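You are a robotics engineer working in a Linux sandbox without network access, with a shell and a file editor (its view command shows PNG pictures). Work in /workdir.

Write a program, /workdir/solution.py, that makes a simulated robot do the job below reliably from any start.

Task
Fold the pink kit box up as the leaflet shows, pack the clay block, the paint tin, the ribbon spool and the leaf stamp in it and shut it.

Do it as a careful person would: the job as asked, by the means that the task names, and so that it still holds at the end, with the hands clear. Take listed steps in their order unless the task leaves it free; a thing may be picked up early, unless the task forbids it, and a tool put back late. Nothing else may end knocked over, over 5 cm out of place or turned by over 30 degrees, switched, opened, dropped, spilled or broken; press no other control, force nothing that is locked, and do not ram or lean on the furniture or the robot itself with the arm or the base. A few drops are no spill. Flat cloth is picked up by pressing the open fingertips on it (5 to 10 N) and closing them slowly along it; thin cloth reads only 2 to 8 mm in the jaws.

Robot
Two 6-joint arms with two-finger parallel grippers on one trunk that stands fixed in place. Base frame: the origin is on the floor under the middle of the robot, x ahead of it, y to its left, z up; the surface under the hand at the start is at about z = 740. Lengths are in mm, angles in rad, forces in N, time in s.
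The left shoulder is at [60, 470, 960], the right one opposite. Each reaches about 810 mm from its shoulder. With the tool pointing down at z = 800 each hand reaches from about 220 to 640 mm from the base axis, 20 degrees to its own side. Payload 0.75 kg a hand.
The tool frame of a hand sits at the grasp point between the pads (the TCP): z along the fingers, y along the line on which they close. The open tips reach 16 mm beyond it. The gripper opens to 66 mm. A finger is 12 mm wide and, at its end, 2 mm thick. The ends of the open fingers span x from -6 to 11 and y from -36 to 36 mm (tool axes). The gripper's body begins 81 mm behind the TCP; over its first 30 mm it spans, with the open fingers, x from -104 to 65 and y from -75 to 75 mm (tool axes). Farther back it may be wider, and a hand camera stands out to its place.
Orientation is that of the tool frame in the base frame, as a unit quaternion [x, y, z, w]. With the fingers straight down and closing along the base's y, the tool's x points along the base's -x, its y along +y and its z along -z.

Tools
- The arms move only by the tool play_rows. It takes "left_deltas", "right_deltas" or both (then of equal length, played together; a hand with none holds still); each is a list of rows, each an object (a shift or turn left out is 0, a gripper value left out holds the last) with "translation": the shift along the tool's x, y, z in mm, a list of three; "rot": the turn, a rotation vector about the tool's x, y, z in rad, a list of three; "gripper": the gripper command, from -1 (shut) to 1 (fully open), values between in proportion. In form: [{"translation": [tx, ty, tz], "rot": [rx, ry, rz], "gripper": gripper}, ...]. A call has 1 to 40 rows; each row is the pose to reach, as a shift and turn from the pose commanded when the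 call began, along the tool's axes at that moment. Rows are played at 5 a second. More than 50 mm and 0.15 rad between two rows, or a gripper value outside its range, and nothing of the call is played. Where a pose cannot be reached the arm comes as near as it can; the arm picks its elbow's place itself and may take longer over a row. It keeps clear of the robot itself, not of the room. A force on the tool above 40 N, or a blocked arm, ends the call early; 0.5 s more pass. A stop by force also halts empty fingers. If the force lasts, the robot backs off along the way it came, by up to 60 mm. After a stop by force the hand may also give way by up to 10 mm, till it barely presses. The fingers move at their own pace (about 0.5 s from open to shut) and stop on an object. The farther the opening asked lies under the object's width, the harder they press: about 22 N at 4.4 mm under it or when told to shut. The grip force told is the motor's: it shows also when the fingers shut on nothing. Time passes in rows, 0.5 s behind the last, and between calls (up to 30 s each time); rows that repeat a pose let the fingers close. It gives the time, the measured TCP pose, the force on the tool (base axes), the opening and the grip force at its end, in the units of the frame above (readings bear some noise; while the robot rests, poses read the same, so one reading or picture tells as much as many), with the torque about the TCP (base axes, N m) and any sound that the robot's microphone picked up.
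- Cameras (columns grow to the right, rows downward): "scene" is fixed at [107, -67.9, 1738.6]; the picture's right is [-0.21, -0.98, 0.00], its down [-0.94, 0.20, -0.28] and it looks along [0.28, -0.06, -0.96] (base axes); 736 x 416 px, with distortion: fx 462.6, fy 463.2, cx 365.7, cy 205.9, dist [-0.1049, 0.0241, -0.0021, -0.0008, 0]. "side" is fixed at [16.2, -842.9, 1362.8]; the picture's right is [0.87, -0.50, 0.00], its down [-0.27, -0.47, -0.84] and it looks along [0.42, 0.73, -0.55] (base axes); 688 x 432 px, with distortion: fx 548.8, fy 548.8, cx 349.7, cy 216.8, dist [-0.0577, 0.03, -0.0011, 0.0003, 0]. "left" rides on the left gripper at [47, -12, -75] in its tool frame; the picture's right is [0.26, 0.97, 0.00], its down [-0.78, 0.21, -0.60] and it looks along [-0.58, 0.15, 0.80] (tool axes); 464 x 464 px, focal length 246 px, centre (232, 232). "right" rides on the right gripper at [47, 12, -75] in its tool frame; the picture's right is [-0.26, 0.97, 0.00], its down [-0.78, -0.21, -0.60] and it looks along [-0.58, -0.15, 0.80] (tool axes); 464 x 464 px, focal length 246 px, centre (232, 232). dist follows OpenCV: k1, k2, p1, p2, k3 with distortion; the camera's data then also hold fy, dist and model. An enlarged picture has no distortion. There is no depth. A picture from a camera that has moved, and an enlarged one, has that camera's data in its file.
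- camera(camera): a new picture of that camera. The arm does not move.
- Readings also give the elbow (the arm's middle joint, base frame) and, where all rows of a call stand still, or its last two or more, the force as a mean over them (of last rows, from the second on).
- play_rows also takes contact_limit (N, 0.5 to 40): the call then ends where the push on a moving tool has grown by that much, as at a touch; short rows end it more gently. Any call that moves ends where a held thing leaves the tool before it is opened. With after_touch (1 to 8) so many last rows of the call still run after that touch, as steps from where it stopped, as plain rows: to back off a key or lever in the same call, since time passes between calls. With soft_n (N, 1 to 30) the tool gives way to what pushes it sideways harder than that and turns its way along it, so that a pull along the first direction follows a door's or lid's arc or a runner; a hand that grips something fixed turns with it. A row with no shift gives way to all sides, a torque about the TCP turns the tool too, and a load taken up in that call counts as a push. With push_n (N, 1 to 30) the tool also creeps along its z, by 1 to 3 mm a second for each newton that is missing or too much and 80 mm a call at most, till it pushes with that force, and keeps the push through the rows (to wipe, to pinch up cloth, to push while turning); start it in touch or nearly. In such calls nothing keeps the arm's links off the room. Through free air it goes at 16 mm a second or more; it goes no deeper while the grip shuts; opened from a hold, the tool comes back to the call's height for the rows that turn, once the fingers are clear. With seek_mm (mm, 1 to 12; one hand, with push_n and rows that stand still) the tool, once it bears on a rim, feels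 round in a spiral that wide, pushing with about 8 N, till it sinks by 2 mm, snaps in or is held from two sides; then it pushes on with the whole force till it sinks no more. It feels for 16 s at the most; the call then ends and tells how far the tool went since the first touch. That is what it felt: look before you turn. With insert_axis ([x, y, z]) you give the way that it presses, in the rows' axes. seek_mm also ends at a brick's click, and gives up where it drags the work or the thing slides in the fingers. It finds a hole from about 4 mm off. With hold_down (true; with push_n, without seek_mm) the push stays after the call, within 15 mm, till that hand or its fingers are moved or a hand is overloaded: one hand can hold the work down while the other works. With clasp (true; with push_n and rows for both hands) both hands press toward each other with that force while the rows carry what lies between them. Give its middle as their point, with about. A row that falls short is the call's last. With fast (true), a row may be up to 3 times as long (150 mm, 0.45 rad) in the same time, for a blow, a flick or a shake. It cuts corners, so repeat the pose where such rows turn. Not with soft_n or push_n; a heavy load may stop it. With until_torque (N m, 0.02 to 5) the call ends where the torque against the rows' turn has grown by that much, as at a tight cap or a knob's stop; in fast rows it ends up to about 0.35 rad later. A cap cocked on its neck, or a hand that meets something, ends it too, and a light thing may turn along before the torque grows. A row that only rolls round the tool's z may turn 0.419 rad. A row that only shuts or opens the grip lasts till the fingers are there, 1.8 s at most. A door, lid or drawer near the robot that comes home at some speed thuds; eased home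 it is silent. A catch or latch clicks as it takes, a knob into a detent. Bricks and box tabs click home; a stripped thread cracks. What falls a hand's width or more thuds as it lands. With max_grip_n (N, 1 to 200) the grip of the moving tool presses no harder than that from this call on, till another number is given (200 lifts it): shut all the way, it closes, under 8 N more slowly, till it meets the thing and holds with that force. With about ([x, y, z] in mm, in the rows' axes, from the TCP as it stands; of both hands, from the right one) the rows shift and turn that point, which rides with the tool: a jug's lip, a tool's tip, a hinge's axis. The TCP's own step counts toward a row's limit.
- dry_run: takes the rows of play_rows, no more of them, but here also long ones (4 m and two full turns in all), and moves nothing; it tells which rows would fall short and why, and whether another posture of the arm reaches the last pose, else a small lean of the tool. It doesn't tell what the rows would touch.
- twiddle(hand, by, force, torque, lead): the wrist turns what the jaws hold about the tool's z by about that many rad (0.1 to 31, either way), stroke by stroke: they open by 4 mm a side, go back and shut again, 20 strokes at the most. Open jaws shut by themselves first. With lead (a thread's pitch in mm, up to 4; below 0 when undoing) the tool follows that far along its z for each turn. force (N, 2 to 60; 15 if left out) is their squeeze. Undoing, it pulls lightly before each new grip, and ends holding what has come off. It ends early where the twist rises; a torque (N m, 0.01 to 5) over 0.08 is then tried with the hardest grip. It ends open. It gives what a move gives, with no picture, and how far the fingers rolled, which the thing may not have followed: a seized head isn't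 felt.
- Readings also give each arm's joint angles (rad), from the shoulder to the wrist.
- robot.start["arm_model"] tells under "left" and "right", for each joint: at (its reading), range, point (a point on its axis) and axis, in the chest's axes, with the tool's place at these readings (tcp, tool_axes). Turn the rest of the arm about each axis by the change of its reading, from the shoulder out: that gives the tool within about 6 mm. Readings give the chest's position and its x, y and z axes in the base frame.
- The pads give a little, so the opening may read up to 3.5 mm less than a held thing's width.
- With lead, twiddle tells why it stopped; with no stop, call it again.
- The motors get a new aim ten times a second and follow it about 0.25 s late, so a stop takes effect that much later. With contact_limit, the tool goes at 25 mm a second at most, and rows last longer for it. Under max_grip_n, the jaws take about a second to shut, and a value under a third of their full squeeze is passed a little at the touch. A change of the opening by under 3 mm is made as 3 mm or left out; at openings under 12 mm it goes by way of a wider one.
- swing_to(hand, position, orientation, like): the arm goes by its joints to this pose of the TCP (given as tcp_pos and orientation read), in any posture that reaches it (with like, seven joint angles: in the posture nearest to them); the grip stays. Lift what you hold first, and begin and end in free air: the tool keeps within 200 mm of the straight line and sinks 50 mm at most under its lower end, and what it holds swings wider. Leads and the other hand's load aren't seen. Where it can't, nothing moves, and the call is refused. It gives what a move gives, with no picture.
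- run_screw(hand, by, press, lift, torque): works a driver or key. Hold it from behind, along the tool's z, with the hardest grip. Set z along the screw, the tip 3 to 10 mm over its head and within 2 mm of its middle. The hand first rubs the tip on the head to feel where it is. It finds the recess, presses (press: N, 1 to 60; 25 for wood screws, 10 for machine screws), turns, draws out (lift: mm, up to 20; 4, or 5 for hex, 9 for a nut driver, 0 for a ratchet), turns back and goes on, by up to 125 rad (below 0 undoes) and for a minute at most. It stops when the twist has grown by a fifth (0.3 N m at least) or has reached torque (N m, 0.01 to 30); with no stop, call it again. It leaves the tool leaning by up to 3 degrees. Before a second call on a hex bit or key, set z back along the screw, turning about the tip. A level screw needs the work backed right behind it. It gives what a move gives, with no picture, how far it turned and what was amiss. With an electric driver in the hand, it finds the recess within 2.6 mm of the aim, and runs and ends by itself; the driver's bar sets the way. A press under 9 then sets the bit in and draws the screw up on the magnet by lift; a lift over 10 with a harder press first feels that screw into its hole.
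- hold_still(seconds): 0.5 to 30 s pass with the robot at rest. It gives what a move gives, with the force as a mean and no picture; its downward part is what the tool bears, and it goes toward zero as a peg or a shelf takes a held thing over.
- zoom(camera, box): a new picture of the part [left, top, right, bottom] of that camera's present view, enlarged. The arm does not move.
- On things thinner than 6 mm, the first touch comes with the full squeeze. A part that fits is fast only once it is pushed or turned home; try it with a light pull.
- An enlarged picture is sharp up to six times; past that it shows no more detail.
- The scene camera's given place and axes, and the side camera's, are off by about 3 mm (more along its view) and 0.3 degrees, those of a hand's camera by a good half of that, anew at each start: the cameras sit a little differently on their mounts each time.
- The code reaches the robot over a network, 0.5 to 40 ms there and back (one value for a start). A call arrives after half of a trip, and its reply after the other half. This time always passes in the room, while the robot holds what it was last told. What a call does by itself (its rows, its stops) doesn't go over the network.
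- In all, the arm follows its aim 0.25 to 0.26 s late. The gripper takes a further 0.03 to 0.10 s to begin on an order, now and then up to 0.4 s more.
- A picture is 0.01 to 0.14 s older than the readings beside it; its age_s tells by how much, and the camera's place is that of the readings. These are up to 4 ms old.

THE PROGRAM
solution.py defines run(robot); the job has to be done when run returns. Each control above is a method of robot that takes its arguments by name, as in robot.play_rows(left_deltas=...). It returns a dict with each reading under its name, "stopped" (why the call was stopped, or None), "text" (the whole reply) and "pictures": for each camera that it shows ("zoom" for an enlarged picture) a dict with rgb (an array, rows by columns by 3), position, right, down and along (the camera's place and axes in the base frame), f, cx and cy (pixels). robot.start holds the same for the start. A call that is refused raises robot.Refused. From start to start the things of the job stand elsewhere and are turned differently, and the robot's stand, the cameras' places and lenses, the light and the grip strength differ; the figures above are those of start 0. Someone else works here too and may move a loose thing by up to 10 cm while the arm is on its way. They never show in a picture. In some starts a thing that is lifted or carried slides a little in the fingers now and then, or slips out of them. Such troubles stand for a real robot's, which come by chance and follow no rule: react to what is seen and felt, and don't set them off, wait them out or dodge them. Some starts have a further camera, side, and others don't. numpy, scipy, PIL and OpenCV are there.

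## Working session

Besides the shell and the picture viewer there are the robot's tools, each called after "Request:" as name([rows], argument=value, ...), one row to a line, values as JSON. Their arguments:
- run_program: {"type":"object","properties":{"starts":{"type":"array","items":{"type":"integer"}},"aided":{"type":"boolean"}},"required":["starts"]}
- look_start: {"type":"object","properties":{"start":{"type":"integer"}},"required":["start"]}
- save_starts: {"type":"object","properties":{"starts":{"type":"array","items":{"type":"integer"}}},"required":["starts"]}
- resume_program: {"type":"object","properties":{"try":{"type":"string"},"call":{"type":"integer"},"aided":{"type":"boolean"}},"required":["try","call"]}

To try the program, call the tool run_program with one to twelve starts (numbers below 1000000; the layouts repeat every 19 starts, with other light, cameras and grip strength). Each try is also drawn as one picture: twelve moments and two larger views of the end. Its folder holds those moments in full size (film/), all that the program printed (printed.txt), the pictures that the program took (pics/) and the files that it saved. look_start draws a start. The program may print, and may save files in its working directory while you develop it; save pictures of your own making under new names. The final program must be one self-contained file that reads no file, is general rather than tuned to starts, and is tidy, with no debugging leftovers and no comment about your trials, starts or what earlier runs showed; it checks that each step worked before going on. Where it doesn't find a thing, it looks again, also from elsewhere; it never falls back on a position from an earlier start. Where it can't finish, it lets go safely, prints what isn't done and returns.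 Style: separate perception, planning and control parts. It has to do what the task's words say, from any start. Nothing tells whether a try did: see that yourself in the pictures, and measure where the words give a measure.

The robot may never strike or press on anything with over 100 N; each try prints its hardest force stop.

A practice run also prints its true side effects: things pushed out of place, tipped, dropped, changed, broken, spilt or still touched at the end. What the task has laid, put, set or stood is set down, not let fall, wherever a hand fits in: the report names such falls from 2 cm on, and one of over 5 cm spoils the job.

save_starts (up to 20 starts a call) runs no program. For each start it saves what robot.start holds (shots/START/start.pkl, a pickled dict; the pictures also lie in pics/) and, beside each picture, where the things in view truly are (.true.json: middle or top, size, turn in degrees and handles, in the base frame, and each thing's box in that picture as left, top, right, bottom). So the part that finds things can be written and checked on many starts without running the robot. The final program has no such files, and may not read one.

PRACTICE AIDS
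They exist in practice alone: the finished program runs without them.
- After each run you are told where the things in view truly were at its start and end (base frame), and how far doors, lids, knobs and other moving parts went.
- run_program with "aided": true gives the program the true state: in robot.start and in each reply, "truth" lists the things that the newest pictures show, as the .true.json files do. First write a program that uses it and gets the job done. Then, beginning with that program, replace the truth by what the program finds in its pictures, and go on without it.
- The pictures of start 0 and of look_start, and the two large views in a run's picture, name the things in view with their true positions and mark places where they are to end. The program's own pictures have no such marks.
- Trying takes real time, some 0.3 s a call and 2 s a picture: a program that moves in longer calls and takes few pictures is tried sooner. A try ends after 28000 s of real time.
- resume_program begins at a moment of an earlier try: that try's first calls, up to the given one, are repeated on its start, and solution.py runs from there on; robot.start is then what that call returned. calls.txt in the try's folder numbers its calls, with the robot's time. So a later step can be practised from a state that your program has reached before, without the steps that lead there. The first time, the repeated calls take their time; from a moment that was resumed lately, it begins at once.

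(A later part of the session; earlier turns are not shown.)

```bash
cd /workdir; cat tmp/dry.py tmp/fake.py; nproc; free -g | head -2; mkdir -p old; cp -r src old/src_051
```

```text
"""plan all stages offline: the fake robot plays the rows, and looks change nothing"""
import sys,os; sys.path.insert(0,'/workdir/tmp'); os.chdir('/tmp')
from fake import Fake
exec(open('/workdir/dev.py').read())
f=Fake(int(sys.argv[1])); open('log.txt','w')
T={t['name']:t for t in f.start['truth']}
def look(s,cam): s.box_known=True; return None,True
def note(s,v,names): pass
M.GAP_SLACK=99; M.Job.look=look; M.Job.note_things=note; M.find_leaflet=lambda v:M.NOTHING
def put(job):
    J.append(job)
    t=T['pink kit box']; job.expect(Box(*t['centre'][:2],t['yaw']-90),1)
    if len(sys.argv)>3:
      for n in KINDS:
        if n in T: job.things[n]=Thing(n,np.array([*T[n]['centre'][:2],740.]),T[n]['yaw'])
M.find_thing=lambda v,n,*a:(J[0].things[n],1); J=[]
stages(f,[put]+sys.argv[2].split(','))
"""kinematic stand-in for the robot: catches coding slips before a real try"""
import sys,pickle,json,glob,runpy,numpy as np
from scipy.spatial.transform import Rotation as Rot
G={}; exec(open('/workdir/src/1_geometry.py').read(),G)
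class Fake:
    class Refused(Exception): pass
    def __init__(s,i):
        s.start=pickle.load(open(f'/workdir/shots/{i}/start.pkl','rb')); T={}
        for f in glob.glob(f'/workdir/shots/{i}/pics/*.true.json'):
            for t in json.load(open(f))['things']: T[t['name']]=t
        s.start['truth']=list(T.values()); s.t=0; s.calls=0
        s.cmd={h:(np.array(s.start[h+'_tcp_pos']),Rot.from_quat(s.start[h+'_orientation']).as_matrix()) for h in('left','right')}; s.gap={'left':66,'right':66}
    def reply(s):
        r=dict(stopped=None,text='',time=s.t,truth=s.start['truth']); s.calls+=1
        for h,(P,R) in s.cmd.items():
            q=G['inverse'](h,P,R); q=q-np.array([0,-.025,-.006,0,0,0]); p=G['forward'](h,q)
            r.update({h+'_tcp_pos':p.tcp,h+'_orientation':Rot.from_matrix(p.R).as_quat(),h+'_joint angles':np.insert(q,2,0),h+'_finger_gap':s.gap[h],h+'_wrist_force':[0,0,0]})
        return r
    def play_rows(s,**k):
        for h in('left','right'):
            rows=k.get(h+'_deltas')
            if not rows: continue
            assert len(rows)<=40; P0,R0=prev=s.cmd[h]; n=len(rows)
            for r in rows:
                P=P0+R0@r['translation']; R=R0@Rot.from_rotvec(r['rot']).as_matrix()
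                assert np.linalg.norm(P-prev[0])<50 and Rot.from_matrix(prev[1].T@R).magnitude()<.15,'step'
                prev=(P,R); s.gap[h]=(r['gripper']+1)*33 if 'max_grip_n' not in k else 48
            s.cmd[h]=prev
        s.t+=n*.2+.5; return s.reply()
    def swing_to(s,hand,position,orientation,like): s.cmd[hand]=(np.array(position),Rot.from_quat(orientation).as_matrix()); s.t+=1; return s.reply()
    def hold_still(s,seconds): return s.reply()
    def camera(s,camera): return dict(pictures={camera:s.start['pictures'][camera]},truth=s.start['truth'])
    def zoom(s,camera,box): return dict(pictures={'zoom':s.start['pictures'][camera]},truth=s.start['truth'])
if __name__=='__main__':
    import os; os.chdir('/tmp'); f=Fake(int(sys.argv[1])); runpy.run_path('/workdir/solution.py')['run'](f); print('time',f.t,'calls',f.calls)
2
               total        used        free      shared  buff/cache   available
Mem:               3           0           3           0           0           3
```

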